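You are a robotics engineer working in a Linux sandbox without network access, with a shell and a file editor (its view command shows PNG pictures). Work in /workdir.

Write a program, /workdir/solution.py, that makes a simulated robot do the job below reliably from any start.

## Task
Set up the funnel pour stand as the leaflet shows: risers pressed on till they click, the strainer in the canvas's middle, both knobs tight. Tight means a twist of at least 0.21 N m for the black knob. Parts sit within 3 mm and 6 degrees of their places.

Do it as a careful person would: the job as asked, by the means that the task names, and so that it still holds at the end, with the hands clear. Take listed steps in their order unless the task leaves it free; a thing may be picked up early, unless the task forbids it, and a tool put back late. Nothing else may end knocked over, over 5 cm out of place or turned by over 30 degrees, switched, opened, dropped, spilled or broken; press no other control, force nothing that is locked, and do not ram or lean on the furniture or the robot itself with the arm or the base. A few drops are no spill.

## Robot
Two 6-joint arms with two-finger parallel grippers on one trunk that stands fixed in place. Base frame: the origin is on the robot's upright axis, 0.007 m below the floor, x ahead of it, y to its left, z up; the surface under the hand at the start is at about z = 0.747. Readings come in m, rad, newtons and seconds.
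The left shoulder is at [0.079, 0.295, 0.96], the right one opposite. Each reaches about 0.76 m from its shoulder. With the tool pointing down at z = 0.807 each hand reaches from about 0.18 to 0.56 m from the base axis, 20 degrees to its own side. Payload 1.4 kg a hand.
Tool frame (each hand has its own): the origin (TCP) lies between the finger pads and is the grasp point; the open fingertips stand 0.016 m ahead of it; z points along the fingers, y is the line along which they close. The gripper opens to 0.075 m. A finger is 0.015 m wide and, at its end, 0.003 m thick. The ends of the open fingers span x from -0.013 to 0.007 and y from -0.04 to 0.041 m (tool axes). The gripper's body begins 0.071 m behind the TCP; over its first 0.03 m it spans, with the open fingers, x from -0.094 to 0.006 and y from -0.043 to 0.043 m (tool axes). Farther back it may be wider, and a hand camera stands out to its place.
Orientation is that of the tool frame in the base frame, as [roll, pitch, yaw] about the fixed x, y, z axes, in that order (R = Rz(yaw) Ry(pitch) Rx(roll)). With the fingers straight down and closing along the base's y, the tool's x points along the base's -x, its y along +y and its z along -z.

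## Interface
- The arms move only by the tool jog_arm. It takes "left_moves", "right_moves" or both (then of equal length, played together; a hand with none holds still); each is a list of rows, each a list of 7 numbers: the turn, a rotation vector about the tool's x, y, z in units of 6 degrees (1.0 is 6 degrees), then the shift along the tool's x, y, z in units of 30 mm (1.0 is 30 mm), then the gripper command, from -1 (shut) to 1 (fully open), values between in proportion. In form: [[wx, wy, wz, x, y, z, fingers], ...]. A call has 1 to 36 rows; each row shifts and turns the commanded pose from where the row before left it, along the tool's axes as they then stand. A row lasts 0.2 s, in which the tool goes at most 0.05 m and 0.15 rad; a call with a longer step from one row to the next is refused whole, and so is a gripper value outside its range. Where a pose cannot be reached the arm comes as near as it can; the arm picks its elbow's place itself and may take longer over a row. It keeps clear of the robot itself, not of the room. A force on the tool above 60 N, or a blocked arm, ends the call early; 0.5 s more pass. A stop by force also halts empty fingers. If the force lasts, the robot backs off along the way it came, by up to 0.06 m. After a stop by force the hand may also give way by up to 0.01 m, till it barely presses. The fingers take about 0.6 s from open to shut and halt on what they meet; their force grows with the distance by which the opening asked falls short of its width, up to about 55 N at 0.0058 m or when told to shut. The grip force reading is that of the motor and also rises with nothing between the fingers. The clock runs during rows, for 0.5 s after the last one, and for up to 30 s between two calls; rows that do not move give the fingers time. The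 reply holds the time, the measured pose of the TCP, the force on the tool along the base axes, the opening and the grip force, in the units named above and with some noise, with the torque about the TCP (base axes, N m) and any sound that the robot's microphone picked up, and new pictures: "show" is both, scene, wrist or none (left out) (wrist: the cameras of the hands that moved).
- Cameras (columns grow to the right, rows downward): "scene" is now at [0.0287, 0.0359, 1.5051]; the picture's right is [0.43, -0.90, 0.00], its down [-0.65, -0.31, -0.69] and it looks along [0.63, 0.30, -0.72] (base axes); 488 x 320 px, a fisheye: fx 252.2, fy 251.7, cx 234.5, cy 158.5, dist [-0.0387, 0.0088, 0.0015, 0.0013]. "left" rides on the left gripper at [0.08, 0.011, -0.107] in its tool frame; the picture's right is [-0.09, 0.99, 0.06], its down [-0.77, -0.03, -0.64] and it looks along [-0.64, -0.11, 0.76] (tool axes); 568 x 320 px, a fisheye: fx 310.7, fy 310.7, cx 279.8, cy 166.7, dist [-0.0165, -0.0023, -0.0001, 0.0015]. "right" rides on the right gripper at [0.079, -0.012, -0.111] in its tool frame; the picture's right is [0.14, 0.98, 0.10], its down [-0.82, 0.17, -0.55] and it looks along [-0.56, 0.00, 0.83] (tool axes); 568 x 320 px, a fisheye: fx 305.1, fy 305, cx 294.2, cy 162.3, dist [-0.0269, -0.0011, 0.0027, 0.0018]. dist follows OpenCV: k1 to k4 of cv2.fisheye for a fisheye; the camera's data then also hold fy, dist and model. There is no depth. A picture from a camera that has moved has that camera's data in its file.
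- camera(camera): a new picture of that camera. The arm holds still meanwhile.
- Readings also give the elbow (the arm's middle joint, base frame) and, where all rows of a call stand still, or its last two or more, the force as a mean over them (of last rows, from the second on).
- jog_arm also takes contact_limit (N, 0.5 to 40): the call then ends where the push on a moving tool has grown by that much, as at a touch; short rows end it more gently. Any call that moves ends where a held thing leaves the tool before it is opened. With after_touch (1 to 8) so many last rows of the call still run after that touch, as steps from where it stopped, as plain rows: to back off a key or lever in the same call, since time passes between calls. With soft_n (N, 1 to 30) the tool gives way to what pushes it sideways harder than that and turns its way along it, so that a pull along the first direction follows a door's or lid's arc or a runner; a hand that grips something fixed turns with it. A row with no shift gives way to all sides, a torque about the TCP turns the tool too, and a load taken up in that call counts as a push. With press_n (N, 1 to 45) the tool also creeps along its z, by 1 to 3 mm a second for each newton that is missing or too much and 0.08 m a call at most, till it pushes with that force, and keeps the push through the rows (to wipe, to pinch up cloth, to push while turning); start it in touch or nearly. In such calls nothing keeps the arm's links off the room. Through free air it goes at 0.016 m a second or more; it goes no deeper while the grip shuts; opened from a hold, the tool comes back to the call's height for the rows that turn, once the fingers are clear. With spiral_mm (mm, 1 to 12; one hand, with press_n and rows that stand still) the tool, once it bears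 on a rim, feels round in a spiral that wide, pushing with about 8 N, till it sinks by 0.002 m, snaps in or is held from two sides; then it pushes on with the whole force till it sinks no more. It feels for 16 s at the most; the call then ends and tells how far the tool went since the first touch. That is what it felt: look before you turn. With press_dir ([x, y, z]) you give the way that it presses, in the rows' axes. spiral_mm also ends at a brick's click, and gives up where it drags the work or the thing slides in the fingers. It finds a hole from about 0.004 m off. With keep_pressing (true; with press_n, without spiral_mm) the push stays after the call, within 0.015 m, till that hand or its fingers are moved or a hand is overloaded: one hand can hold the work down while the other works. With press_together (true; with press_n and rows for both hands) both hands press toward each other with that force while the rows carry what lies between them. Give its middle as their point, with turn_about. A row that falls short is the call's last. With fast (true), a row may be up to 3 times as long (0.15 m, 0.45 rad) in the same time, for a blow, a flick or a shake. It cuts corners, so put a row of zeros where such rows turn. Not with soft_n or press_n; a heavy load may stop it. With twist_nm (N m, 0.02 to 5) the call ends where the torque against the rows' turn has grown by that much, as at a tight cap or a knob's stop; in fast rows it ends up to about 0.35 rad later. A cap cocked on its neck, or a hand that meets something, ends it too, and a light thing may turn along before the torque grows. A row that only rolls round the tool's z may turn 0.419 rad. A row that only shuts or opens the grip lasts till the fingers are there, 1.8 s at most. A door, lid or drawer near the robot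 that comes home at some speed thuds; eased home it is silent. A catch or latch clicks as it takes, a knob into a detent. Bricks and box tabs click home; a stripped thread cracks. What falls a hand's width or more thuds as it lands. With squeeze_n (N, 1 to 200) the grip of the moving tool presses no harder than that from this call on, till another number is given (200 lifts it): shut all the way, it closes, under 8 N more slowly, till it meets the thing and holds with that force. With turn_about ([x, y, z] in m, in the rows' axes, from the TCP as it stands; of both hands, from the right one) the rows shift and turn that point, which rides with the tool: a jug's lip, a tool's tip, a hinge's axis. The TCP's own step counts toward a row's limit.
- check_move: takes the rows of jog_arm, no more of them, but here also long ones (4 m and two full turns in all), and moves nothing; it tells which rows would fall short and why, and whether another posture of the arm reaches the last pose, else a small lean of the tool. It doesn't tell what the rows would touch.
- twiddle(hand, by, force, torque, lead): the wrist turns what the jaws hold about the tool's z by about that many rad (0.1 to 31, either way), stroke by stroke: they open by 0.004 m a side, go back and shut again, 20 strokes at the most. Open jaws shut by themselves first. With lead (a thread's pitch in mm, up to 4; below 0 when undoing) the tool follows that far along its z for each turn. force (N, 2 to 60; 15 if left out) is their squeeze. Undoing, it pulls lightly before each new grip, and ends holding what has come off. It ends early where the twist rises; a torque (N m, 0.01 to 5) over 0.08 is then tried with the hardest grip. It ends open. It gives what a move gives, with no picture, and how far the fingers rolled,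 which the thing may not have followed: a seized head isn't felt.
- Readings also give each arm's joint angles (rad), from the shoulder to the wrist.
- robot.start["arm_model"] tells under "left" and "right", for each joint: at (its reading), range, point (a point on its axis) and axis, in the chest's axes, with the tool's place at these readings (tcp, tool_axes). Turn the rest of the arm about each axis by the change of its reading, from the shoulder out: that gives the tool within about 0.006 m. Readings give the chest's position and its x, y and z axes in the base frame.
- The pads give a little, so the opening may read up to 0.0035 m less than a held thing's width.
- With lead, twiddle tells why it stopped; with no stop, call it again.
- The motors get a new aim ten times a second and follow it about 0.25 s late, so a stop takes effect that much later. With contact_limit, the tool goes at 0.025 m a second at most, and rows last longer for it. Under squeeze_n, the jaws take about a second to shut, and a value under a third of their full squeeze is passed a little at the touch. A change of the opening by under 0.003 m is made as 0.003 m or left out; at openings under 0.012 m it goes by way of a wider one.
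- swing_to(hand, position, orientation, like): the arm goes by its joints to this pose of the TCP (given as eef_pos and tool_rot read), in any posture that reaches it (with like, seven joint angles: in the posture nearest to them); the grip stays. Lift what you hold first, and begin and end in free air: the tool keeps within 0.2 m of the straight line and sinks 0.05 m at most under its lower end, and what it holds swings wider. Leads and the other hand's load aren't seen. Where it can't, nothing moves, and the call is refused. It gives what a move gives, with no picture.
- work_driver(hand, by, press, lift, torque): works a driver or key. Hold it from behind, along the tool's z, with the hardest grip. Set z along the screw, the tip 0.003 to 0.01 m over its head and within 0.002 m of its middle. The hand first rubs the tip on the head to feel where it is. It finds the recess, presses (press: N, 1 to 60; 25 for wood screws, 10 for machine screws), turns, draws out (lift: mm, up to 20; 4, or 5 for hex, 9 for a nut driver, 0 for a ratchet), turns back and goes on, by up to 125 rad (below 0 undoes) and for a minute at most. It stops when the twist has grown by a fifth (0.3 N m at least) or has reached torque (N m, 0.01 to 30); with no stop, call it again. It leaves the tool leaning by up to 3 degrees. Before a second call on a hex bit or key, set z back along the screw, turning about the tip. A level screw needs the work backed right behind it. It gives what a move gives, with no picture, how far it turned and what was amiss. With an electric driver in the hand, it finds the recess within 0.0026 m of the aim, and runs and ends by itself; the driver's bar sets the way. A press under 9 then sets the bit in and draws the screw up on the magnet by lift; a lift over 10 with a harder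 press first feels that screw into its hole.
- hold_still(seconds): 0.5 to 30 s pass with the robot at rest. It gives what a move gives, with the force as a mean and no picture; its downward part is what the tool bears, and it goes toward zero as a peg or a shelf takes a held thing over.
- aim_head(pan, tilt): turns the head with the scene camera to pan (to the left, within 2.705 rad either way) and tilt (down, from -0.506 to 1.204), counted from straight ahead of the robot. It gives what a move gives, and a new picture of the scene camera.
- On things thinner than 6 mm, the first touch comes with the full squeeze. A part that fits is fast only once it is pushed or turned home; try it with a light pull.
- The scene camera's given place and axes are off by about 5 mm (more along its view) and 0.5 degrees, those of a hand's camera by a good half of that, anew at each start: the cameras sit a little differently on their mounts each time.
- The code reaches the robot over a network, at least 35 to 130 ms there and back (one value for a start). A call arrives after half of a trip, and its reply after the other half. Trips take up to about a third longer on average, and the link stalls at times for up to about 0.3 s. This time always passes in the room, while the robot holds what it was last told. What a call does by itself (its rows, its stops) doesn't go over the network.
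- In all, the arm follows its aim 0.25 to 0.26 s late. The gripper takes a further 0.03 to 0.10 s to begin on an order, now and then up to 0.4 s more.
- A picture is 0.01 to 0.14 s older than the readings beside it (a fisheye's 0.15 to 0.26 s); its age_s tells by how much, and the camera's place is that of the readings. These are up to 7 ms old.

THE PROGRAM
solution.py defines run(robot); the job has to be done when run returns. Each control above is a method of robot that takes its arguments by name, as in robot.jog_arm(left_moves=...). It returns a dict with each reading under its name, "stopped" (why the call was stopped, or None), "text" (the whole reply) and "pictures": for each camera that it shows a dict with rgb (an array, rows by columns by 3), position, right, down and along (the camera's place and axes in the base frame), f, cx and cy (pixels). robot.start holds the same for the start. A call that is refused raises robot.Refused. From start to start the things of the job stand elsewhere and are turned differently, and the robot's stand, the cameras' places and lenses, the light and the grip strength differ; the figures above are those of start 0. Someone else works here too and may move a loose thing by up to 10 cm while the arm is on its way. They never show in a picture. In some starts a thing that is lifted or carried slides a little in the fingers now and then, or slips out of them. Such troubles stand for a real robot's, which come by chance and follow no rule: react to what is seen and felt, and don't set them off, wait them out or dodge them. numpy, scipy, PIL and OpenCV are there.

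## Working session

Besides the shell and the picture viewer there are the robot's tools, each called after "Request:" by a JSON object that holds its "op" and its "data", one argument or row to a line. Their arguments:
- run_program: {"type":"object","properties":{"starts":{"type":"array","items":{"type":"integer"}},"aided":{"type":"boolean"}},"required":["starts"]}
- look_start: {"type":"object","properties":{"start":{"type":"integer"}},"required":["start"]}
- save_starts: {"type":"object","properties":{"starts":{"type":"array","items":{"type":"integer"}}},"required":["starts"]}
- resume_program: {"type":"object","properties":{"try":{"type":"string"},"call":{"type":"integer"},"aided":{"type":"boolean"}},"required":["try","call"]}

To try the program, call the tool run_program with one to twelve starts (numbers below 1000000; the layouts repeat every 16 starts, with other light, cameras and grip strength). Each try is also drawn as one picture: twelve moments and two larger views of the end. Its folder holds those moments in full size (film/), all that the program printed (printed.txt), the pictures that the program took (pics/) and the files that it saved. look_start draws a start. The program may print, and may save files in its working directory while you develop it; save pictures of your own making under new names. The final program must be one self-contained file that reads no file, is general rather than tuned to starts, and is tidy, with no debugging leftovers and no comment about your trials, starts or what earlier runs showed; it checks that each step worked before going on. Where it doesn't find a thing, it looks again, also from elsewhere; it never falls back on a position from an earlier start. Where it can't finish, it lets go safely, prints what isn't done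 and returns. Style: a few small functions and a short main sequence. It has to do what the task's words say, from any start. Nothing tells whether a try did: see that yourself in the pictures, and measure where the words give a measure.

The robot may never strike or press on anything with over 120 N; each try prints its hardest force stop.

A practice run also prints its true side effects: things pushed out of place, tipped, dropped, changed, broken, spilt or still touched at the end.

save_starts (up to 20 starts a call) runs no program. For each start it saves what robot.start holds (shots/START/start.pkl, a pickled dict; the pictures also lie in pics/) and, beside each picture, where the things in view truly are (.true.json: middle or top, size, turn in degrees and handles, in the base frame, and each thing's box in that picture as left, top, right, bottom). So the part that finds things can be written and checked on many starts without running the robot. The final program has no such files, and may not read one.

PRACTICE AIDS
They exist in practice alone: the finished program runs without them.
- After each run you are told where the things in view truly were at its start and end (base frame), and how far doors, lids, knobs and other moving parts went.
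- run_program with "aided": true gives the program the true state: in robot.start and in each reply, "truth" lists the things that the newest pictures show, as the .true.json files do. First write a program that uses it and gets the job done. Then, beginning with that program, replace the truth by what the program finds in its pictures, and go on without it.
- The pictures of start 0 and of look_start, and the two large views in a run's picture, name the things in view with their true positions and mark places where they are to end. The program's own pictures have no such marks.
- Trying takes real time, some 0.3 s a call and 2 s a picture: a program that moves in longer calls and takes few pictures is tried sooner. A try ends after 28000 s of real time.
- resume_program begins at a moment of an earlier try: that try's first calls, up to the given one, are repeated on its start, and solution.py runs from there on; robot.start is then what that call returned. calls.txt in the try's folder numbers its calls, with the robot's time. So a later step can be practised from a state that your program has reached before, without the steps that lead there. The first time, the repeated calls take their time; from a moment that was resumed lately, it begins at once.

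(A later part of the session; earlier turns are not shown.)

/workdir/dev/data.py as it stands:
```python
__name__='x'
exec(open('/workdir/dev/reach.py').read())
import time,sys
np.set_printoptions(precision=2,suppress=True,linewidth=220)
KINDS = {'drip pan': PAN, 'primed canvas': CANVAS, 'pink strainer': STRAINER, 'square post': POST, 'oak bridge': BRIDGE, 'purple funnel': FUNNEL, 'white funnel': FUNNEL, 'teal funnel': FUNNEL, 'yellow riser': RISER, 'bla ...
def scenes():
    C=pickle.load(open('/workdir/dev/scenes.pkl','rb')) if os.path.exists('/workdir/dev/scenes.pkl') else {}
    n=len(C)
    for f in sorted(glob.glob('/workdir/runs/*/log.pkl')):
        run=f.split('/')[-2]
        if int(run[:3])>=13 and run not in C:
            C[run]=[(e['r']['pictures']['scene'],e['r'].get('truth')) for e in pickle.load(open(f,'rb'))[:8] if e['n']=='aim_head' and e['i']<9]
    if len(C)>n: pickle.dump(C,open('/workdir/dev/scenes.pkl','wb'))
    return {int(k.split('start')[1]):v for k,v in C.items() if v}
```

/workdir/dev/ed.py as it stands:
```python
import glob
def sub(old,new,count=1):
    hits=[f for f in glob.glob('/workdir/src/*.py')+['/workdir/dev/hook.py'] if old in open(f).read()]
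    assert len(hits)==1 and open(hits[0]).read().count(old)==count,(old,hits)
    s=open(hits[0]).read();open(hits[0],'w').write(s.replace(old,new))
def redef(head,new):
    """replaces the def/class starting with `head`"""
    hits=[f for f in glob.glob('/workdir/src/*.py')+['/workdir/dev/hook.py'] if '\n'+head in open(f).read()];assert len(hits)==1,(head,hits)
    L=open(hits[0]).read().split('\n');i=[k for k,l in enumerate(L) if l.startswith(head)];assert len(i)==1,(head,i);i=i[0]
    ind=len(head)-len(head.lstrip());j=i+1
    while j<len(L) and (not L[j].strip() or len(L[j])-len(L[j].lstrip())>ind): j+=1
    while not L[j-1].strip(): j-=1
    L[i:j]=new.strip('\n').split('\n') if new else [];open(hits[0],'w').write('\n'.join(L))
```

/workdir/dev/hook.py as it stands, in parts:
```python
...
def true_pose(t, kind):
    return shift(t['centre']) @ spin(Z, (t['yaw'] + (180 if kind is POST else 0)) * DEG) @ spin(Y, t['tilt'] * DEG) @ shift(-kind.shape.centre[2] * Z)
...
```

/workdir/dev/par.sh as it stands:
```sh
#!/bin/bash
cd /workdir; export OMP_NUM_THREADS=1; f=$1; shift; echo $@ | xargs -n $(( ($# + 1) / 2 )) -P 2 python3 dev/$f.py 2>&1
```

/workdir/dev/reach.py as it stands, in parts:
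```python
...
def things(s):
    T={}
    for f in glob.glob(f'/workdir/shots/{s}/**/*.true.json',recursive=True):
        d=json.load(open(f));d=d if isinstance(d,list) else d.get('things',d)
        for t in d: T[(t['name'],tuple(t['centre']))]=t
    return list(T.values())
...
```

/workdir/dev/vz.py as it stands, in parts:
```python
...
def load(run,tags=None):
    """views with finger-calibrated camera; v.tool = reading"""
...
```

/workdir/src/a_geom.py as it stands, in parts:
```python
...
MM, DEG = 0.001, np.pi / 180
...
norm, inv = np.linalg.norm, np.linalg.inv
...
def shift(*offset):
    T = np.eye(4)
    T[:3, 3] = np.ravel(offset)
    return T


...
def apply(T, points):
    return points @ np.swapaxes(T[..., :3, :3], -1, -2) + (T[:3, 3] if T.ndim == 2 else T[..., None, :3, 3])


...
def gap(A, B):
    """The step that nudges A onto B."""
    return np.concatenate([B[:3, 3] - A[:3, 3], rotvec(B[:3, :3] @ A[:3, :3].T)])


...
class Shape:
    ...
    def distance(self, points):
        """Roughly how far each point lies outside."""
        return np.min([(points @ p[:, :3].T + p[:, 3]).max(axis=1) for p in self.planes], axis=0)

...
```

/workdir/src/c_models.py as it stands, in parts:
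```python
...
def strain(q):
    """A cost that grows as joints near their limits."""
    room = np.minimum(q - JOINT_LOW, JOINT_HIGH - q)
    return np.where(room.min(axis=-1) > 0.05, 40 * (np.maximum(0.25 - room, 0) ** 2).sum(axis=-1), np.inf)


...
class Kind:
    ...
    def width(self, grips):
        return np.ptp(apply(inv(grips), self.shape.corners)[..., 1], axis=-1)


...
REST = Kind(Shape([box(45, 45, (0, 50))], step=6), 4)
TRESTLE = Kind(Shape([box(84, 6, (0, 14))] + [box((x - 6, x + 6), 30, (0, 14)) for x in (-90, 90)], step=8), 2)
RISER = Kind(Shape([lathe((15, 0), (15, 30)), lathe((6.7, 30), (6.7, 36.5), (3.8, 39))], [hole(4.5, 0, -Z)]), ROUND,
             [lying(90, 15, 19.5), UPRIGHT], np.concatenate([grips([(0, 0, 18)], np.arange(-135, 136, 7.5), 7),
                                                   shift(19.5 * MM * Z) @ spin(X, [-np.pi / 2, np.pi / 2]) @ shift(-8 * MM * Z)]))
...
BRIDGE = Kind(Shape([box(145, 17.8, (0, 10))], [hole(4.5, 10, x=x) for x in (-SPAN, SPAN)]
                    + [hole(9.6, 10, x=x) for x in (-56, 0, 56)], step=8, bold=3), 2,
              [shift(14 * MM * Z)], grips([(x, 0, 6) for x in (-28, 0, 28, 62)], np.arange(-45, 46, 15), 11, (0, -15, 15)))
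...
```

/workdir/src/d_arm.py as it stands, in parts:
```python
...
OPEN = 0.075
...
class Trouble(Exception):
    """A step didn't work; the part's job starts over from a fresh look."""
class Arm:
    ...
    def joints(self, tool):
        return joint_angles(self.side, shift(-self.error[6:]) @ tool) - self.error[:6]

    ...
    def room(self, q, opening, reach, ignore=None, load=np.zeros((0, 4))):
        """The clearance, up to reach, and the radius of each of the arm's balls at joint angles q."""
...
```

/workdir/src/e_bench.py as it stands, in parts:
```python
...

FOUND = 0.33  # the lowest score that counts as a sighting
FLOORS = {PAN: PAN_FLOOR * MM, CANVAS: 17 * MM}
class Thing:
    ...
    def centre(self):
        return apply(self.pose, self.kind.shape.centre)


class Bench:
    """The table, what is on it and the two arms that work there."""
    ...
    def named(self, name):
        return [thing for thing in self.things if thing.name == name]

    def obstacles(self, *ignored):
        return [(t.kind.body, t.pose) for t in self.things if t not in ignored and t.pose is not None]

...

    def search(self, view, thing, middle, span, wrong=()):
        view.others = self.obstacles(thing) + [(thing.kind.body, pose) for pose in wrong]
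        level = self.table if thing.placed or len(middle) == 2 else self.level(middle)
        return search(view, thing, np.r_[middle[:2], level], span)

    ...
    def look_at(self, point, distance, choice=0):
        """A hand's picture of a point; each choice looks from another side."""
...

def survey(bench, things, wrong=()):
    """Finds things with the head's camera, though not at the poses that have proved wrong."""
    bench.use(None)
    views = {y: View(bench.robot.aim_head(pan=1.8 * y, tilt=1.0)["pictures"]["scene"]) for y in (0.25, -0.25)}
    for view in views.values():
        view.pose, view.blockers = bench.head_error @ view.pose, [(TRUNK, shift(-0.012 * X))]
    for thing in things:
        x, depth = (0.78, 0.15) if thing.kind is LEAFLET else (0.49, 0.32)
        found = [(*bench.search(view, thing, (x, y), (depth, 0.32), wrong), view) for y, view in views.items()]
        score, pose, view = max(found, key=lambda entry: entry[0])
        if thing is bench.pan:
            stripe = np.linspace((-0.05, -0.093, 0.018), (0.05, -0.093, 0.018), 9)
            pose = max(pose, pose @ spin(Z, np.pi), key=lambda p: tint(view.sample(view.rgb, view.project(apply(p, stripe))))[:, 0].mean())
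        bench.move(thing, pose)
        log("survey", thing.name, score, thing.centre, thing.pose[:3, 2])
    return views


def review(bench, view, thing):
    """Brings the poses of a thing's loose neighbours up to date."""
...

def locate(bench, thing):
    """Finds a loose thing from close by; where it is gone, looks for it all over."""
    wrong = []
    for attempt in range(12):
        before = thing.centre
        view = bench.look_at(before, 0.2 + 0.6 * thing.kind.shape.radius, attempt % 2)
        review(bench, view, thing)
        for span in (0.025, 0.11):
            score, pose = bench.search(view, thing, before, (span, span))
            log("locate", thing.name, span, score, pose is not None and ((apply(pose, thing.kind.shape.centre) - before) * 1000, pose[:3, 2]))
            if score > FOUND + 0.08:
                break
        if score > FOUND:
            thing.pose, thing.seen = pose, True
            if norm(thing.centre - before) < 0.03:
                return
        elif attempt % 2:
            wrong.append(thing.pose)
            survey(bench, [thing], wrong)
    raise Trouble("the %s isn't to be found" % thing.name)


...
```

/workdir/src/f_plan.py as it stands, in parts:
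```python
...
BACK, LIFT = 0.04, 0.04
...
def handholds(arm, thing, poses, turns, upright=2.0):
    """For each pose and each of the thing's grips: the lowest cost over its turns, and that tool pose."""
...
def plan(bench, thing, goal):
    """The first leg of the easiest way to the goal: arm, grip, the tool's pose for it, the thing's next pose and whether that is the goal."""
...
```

```bash
cd /workdir && cat > dev/det.py <<'E'
exec(open('/workdir/dev/data.py').read())
S=scenes()
class Fake:
    def __init__(s,k): s.start=pickle.load(open(f'/workdir/shots/{k%16}/start.pkl','rb'));s.k=k
    def aim_head(s,pan,tilt): return dict(pictures=dict(scene=S[s.k][pan<0][0]))
def log(*a): SC.append(a[2])
Bench.use=lambda b,a:a
for s in map(int,sys.argv[1:]):
    T=[t for p,tt in S[s] for t in tt or []];b=Bench(Fake(s));SC=[];o=f'{s}:';t0=time.time();survey(b,b.things)
    for th,sc in zip(b.things,SC):
        d=[norm(th.centre[:2]-t['centre'][:2]) for t in T if th.name in t['name']]
        if not d or min(d)>.022 or sc<.33: o+=f' {th.name[:3]} {sc*100:.0f}/'+('%.0f'%(min(d)*1e3) if d else '%s'%th.centre[:2])
    print(o,'%.0fs'%(time.time()-t0),flush=True)
    pickle.dump([(t.name,t.pose) for t in b.things],open(f'/workdir/dev/det{s}.pkl','wb'))
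E
python3 -c "exec(open('/workdir/dev/data.py').read());scenes()"; dev/par.sh det $(seq 0 15) | sort -n
```

```text
0: lea 52/[0.77 0.16] fun 54/[ 0.58 -0.11] ris 33/8 16s
1: lea 50/[ 0.72 -0.05] fun 46/[ 0.54 -0.29] ris 30/7 pos 50/635 17s
2: lea 61/[ 0.83 -0.04] fun 51/[ 0.59 -0.31] pos 30/535 20s
3: lea 40/[ 0.72 -0.  ] fun 52/[ 0.47 -0.23] pos 27/864 17s
4: lea 54/[ 0.79 -0.11] fun 51/[ 0.56 -0.31] 18s
5: lea 49/[0.72 0.17] fun 57/[ 0.49 -0.24] 18s
6: lea 41/[0.74 0.12] fun 50/[ 0.51 -0.1 ] 17s
7: lea 51/[ 0.86 -0.13] fun 52/[ 0.6  -0.37] pur 32/64 kno 23/10 18s
8: lea 48/[ 0.8 -0.2] fun 50/[ 0.55 -0.4 ] 19s
9: lea 50/[ 0.81 -0.01] fun 47/[ 0.63 -0.25] ris 52/26 whi 37/63 kno 25/19 17s
10: lea 46/[0.8  0.11] fun 49/[ 0.6  -0.26] tea 33/67 whi 30/4 kno 21/1 kno 19/210 18s
11: lea 58/[0.66 0.22] fun 50/[ 0.45 -0.17] pur 35/43 whi 30/374 18s
12: lea 55/[ 0.8  -0.03] fun 51/[ 0.57 -0.38] whi 30/687 17s
13: lea 52/[ 0.72 -0.02] fun 53/[ 0.49 -0.26] ris 30/12 ris 27/16 19s
14: lea 51/[0.72 0.04] fun 50/[ 0.48 -0.28] 17s
15: lea 56/[ 0.75 -0.01] fun 48/[ 0.54 -0.26] whi 27/107 19s
```

```bash
cd /workdir && cat > /tmp/e.py <<'E'
exec(open('/workdir/dev/ed.py').read())
redef('    def search(self','''
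    def search(self, view, thing, middle, span):
        view.others = self.obstacles(thing)
        level = self.table if max(span) > 0.15 else self.level(middle)
        return search(view, thing, np.r_[middle[:2], level], span)
''')
sub('''def survey(bench, things, wrong=()):
    """Finds things with the head's camera, though not at the poses that have proved wrong."""''','''def survey(bench, things):
    """Finds things with the head's camera."""''')
sub("(depth, 0.32), wrong), view)","(depth, 0.32)), view)")
redef('def locate(','''
def hunt(bench, thing):
    """Looks the table over with the hands' cameras, and takes what is most like the thing."""
    last = bench.pan.centre if thing.pose is None else thing.centre
    spots = [bench.pan.centre + (x, y, 0) for x in (-0.17, 0.07) for y in (-0.42, -0.22, 0, 0.28)]
    best = 0.0
    for spot in sorted(spots, key=lambda spot: norm(spot - last)):
        score, pose = bench.search(bench.look_at(spot, 0.32), thing, spot, (0.17, 0.17))
        log("hunt", thing.name, spot, score, pose is not None and pose[:3, 3])
        if score > best:
            best, thing.pose = score, pose
        if best > SURE:
            break


def locate(bench, thing, rounds=3):
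    """Finds a loose thing from close by; where it is gone, looks for it all over. Tells whether it is found."""
    for attempt in range(rounds):
        if attempt or thing.pose is None:
            hunt(bench, thing)
        for choice in range(3):
            before = thing.centre
            view = bench.look_at(before, 0.2 + 0.6 * thing.kind.shape.radius, choice)
            review(bench, view, thing)
            score, pose = bench.search(view, thing, before, (0.025, 0.025))
            if score < SURE:
                score, pose = max((score, pose), bench.search(view, thing, before, (0.12, 0.12)), key=lambda found: found[0])
            log("locate", thing.name, score, pose is not None and ((apply(pose, thing.kind.shape.centre) - before) * 1000, pose[:3, 2]))
            if score > FOUND:
                thing.pose = pose
                if norm(thing.centre - before) < 0.035 and (score > SURE - 0.03 * choice or attempt):
                    return True
            elif choice:
                break
    thing.pose = None
    return False
''')
sub("FOUND = 0.33  # the lowest score that counts as a sighting","FOUND, SURE = 0.32, 0.45  # the lowest scores that count as a sighting, and as a sure one")
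sub('''            locate(bench, thing)
    for name, kind''','''            locate(bench, thing, 2)
    for name, kind''')
sub('''        locate(bench, thing)
        arm, grip''','''        if not locate(bench, thing):
            raise Trouble("the %s isn't to be found" % thing.name)
        arm, grip''')
E
python3 /tmp/e.py
cat > dev/simbase.py <<'E'
exec(open('/workdir/dev/data.py').read())
class Fake:
    def __init__(s,k): s.start=pickle.load(open(f'/workdir/shots/{k}/start.pkl','rb'))
SC=scenes()
def mkbench(s):
    b=Bench(Fake(s));T={(t['name'],tuple(t['centre'])):t for p,tt in SC[s] for t in tt}
    for t in T.values():
        c=[th for th in b.things if th.name in t['name'] and th.pose is None]
        if c:c[0].pose=true_pose(t,c[0].kind)
    b.table=b.pan.pose[2,3];b.pan.placed=True;D=dict(pickle.load(open(f'/workdir/dev/det{s}.pkl','rb')))
    for th in b.things:
        if th.pose is None: th.pose=shift(gap(D['drip pan'],b.pan.pose)[:3])@D[th.name];th.pose[2,3]=b.table
    for name, kind in ("canvas", REST), ("bridge", TRESTLE):
        part, = b.named(name);b.things.append(Thing("support", kind, None));b.things[-1].pose = part.pose @ inv(part.kind.rests[0])
    H=ConvexHull([t.centre[:2] for t in b.things]).equations;g=np.mgrid[.2:.7:.02,-.6:.6:.02,1:2].reshape(3,-1).T
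    g=g[(g@H.T).max(1)<0]*[1,1,b.table];b.top=g[BRIDGE.shape.distance(apply(inv(part.pose),g))>.045,:2]
    return b
def seats(b):
    far = lambda seats: sorted(seats, key=lambda s: -(b.pan.pose @ s)[0, 3])
    return [('riser', s) for s in far([shift(x * .042, y * .042, .0085) for x in (1, -1) for y in (1, -1)])]+[(n,shift(x*MM,0,z*MM)) for n,x,z in [('canvas',0,38.5),('strainer',0,55.5),('post',125,8.5),('post',-125,8.5),('bridge',0,134.5),('knob',125,144.5),('knob',-125,144.5),('purple funnel',-56,119),('white funnel',0,119),('teal funnel',56,119)]]
def log(*a):
    global LAST;LAST=a
E
cat > dev/sim.py <<'E'
exec(open('/workdir/dev/simbase.py').read())
for s in map(int,sys.argv[1:]):
    b=mkbench(s);o=f'{s}:';t0=time.time()
    for name,seat in seats(b):
        c=[t for t in b.named(name) if not t.placed]
        th=min(c, key=lambda t: min(handholds(a, t, t.pose[None], t.kind.spins)[0].min() for a in b.arms));kind=th.kind
        goal=b.pan.pose@seat;o+=' '+name[:2]+':'
        for k in range(6):
            try: arm,grip,grasp,nxt,last=plan(b,th,goal)
            except Trouble:
                if 'plan_shove' in globals() and not np.isfinite(LAST[3]).any():
                    try: r=plan_shove(b,th);th.pose=shift(r[-1])@th.pose;o+='S%.0f'%LAST[1];continue
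                    except Trouble: pass
                o+=f'FAIL{th.centre[:2]}';break
            o+=arm.name[0].upper()+('%.0f'%LAST[7]);th.pose=nxt
            if not last and kind is RISER and nxt[2,2]>.8: th.pose=shift(*nxt[:2,3],b.table)
            if last:o+='/%d'%(np.arccos(-LAST[16][2])/DEG+.5);break
        th.pose=goal;th.placed=True
    print(o,'%.0fs'%(time.time()-t0),flush=True)
E
dev/par.sh sim $(seq 0 15) | sort -n
```

```text
0: ri:R9L0/0 ri:R13L0/0 ri:R10L0/0 ri:R8L0/0 ca:L31/66 st:R1/45 po:L2/75 po:L2/75 br:L0/15 kn:L1/23 kn:L1/8 pu:L2/53 wh:L0/23 te:L1/37 19s
1: ri:R14R0/0 ri:R14L8L0/0 ri:R10R0/0 ri:R21L8L0/0 ca:FAIL[0.56 0.29] st:R0/0 po:L2/75 po:L10/68 br:L0/15 kn:R0/8 kn:R2/38 pu:R0/23 wh:R0/23 te:R0/15 37s
2: ri:R23L13/38 ri:R21R13/38 ri:R9L1/8 ri:FAIL[ 0.7  -0.21] ca:FAIL[0.59 0.32] st:R1/38 po:L2/75 po:FAIL[0.54 0.31] br:L2/21 kn:L3/30 kn:R3/38 pu:R1/45 wh:R5/53 te:L1/45 13s
3: ri:R8L0/0 ri:R9R0/0 ri:R14R8R0/0 ri:R16R8R0/0 ca:FAIL[0.39 0.37] st:R0/8 po:L2/75 po:L2/68 br:L0/15 kn:R0/8 kn:R2/45 pu:R1/30 wh:L4/45 te:R0/15 38s
4: ri:R17L8/30 ri:R12R3/15 ri:R8L0/0 ri:R14R8R0/0 ca:L25/65 st:R0/23 po:L2/75 po:L2/75 br:R1/21 kn:R4/45 kn:R2/15 pu:R0/23 wh:R1/38 te:R3/45 25s
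5: ri:R9L0/0 ri:R10L0/0 ri:R15R8R0/0 ri:R19R8R0/0 ca:FAIL[0.51 0.39] st:R0/8 po:L4/68 po:L12L2/75 br:L0/15 kn:R0/8 kn:L1/30 pu:R1/30 wh:L1/38 te:R0/23 35s
6: ri:R14R8L0/0 ri:L12L0/0 ri:R8L0/0 ri:R14L8L0/0 ca:FAIL[0.43 0.47] st:L0/0 po:L2/83 po:L2/68 br:L0/0 kn:L2/30 kn:R8L0/8 pu:L0/23 wh:L0/15 te:L0/15 40s
7: ri:R18R8/30 ri:R17R8/30 ri:R8R0/0 ri:FAIL[ 0.69 -0.26] ca:R30/69 st:R0/23 po:R13R2/75 po:L2/75 br:L1/45 kn:R2/23 kn:FAIL[ 0.76 -0.43] pu:R1/38 wh:R2/60 te:R1/30 10s
8: ri:R11R2/15 ri:R17R5/23 ri:R14R8R0/0 ri:R14R8R0/0 ca:L33/65 st:R0/8 po:R4/45 po:L2/75 br:R1/45 kn:R1/15 kn:R4/38 pu:R1/30 wh:R1/30 te:R0/23 27s
9: ri:R25R13/38 ri:R22R16L8/30 ri:R16R10R2/15 ri:R23R12R5/23 ca:FAIL[0.59 0.34] st:R1/30 po:L2/75 po:L2/75 br:L1/30 kn:R3/30 kn:R5/53 pu:R1/45 wh:R1/45 te:R1/45 27s
10: ri:R24R13/38 ri:R15L5/23 ri:R11R2/8 ri:R16R8L0/0 ca:R27/66 st:R1/38 po:L2/75 po:L2/75 br:L1/45 kn:R10R3/38 kn:FAIL[ 0.78 -0.25] pu:R1/45 wh:R1/45 te:R1/45 28s
11: ri:R14R8R0/0 ri:R8L0/0 ri:R9R0/0 ri:R14R8L0/0 ca:FAIL[0.42 0.38] st:R1/30 po:L2/75 po:L3/60 br:L0/0 kn:R0/8 kn:L0/8 pu:R1/38 wh:R1/30 te:R0/23 33s
12: ri:R13R5/23 ri:R20R8/30 ri:R8R0/0 ri:R15R8R0/0 ca:FAIL[0.57 0.19] st:FAIL[ 0.72 -0.34] po:L2/83 po:L4/75 br:R1/21 kn:R2/23 kn:R5/45 pu:R1/38 wh:R1/30 te:R1/30 15s
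13: ri:R8L0/0 ri:R9R0/0 ri:R8R0/0 ri:R12R0/0 ca:FAIL[0.45 0.3 ] st:R0/8 po:L4/60 po:R6/60 br:L0/15 kn:L1/15 kn:R0/8 pu:R0/15 wh:R0/23 te:R1/30 19s
14: ri:R13L0/0 ri:R8R0/0 ri:R14R8R0/0 ri:R15R8R0/0 ca:L32/65 st:R0/8 po:L2/68 po:L2/75 br:L0/15 kn:R8L1/15 kn:R1/8 pu:R1/30 wh:R0/23 te:L1/30 30s
15: ri:R8L0/0 ri:R9L0/0 ri:R8L0/0 ri:R14R8R0/0 ca:FAIL[0.44 0.35] st:R1/38 po:L2/75 po:L2/75 br:L0/15 kn:R1/15 kn:R5/53 pu:R1/45 wh:R1/30 te:R0/23 25s
```

```bash
cd /workdir && cat > dev/why.py <<'E'
exec(open('/workdir/dev/simbase.py').read())
def why(b,th,pose):
    K=th.kind;o=[]
    for arm in b.arms:
        T=(pose@K.spins[:,None]@K.grips);op=np.broadcast_to(np.minimum(K.width(K.grips)+K.spare,OPEN),T.shape[:2]).ravel();T=T.reshape(-1,4,4)
        ok=np.isfinite(strain(arm.joints(T)))&(T[:,2,2]<.01);ok2=ok&np.isfinite(strain(arm.joints(T@shift(-BACK*Z))))&np.isfinite(strain(arm.joints(shift(LIFT*Z)@T)))
        if not ok.any(): continue
        r,rad=arm.room(arm.joints(T[ok]),op[ok],.03,th);k=(r/np.minimum(.002+1.2*rad,.02)).min(1).argmax();j=(r[k]/np.minimum(.002+1.2*rad,.02)).argmin();who='table/trunk'
        for t in b.things:
            if t is th: continue
            p,t.pose=t.pose,None
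            if arm.room(arm.joints(T[ok][k:k+1]),op[ok][k:k+1],.03,th)[0][0,j]>r[k,j]+1e-6: who=t.name
            t.pose=p
        o.append(f'{arm.name[0]} n={ok.sum()}/{ok2.sum()} cost {handholds(arm,th,pose[None],K.spins)[0].min():.0f} room {r[k,j]*1e3:.0f} ball {j} {who} z{T[ok][k][:3,2]}')
    return o
if len(sys.argv)>2:
  for s in map(int,sys.argv[2:]):
    b=mkbench(s)
    for name,seat in seats(b):
        th=[t for t in b.named(name) if not t.placed][0]
        if name==sys.argv[1]: print(s,'take',why(b,th,th.pose),'put',why(b,th,b.pan.pose@seat))
        th.pose=b.pan.pose@seat;th.placed=True
E
python3 dev/why.py canvas 1 2 3 9 12
```

```text
1 take ['r n=84/84 cost 12 room 14 ball 38 post z[ 0.42  0.83 -0.37]', 'l n=101/86 cost 11 room 20 ball 10 table/trunk z[ 0.47 -0.78 -0.42]'] put ['r n=95/83 cost inf room -2 ball 10 bridge z[ 0.9   0.09 -0.42]', 'l n=107/87 cost inf room -2 ball 9 bridge z[ 0.9   0.09 -0.42]']
2 take ['r n=8/8 cost inf room -4 ball 12 drip pan z[ 0.36  0.84 -0.41]', 'l n=94/80 cost inf room -6 ball 11 drip pan z[ 0.59  0.72 -0.37]'] put ['r n=132/123 cost inf room -2 ball 9 bridge z[ 0.91 -0.03 -0.42]', 'l n=136/116 cost inf room 0 ball 13 bridge z[ 0.77 -0.53 -0.37]']
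3 take ['r n=108/108 cost 15 room 2 ball 13 drip pan z[ 0.7   0.62 -0.37]', 'l n=77/67 cost 15 room 2 ball 13 drip pan z[ 0.7   0.62 -0.37]'] put ['r n=113/95 cost inf room -2 ball 10 bridge z[ 0.91 -0.02 -0.42]', 'l n=82/76 cost inf room -2 ball 9 bridge z[ 0.91 -0.02 -0.42]']
9 take ['l n=107/91 cost 11 room 19 ball 16 table/trunk z[ 0.59 -0.69 -0.41]'] put ['r n=136/116 cost 14 room 3 ball 28 drip pan z[ 0.87  0.25 -0.42]', 'l n=137/122 cost 14 room 3 ball 45 drip pan z[ 0.87  0.25 -0.42]']
12 take ['r n=115/109 cost inf room 0 ball 10 post z[ 0.85  0.31 -0.42]', 'l n=116/96 cost 11 room 20 ball 10 table/trunk z[ 0.31 -0.85 -0.42]'] put ['r n=119/100 cost 15 room 4 ball 52 drip pan z[ 0.88  0.26 -0.41]', 'l n=136/124 cost 15 room 4 ball 52 drip pan z[ 0.88  0.26 -0.41]']
```

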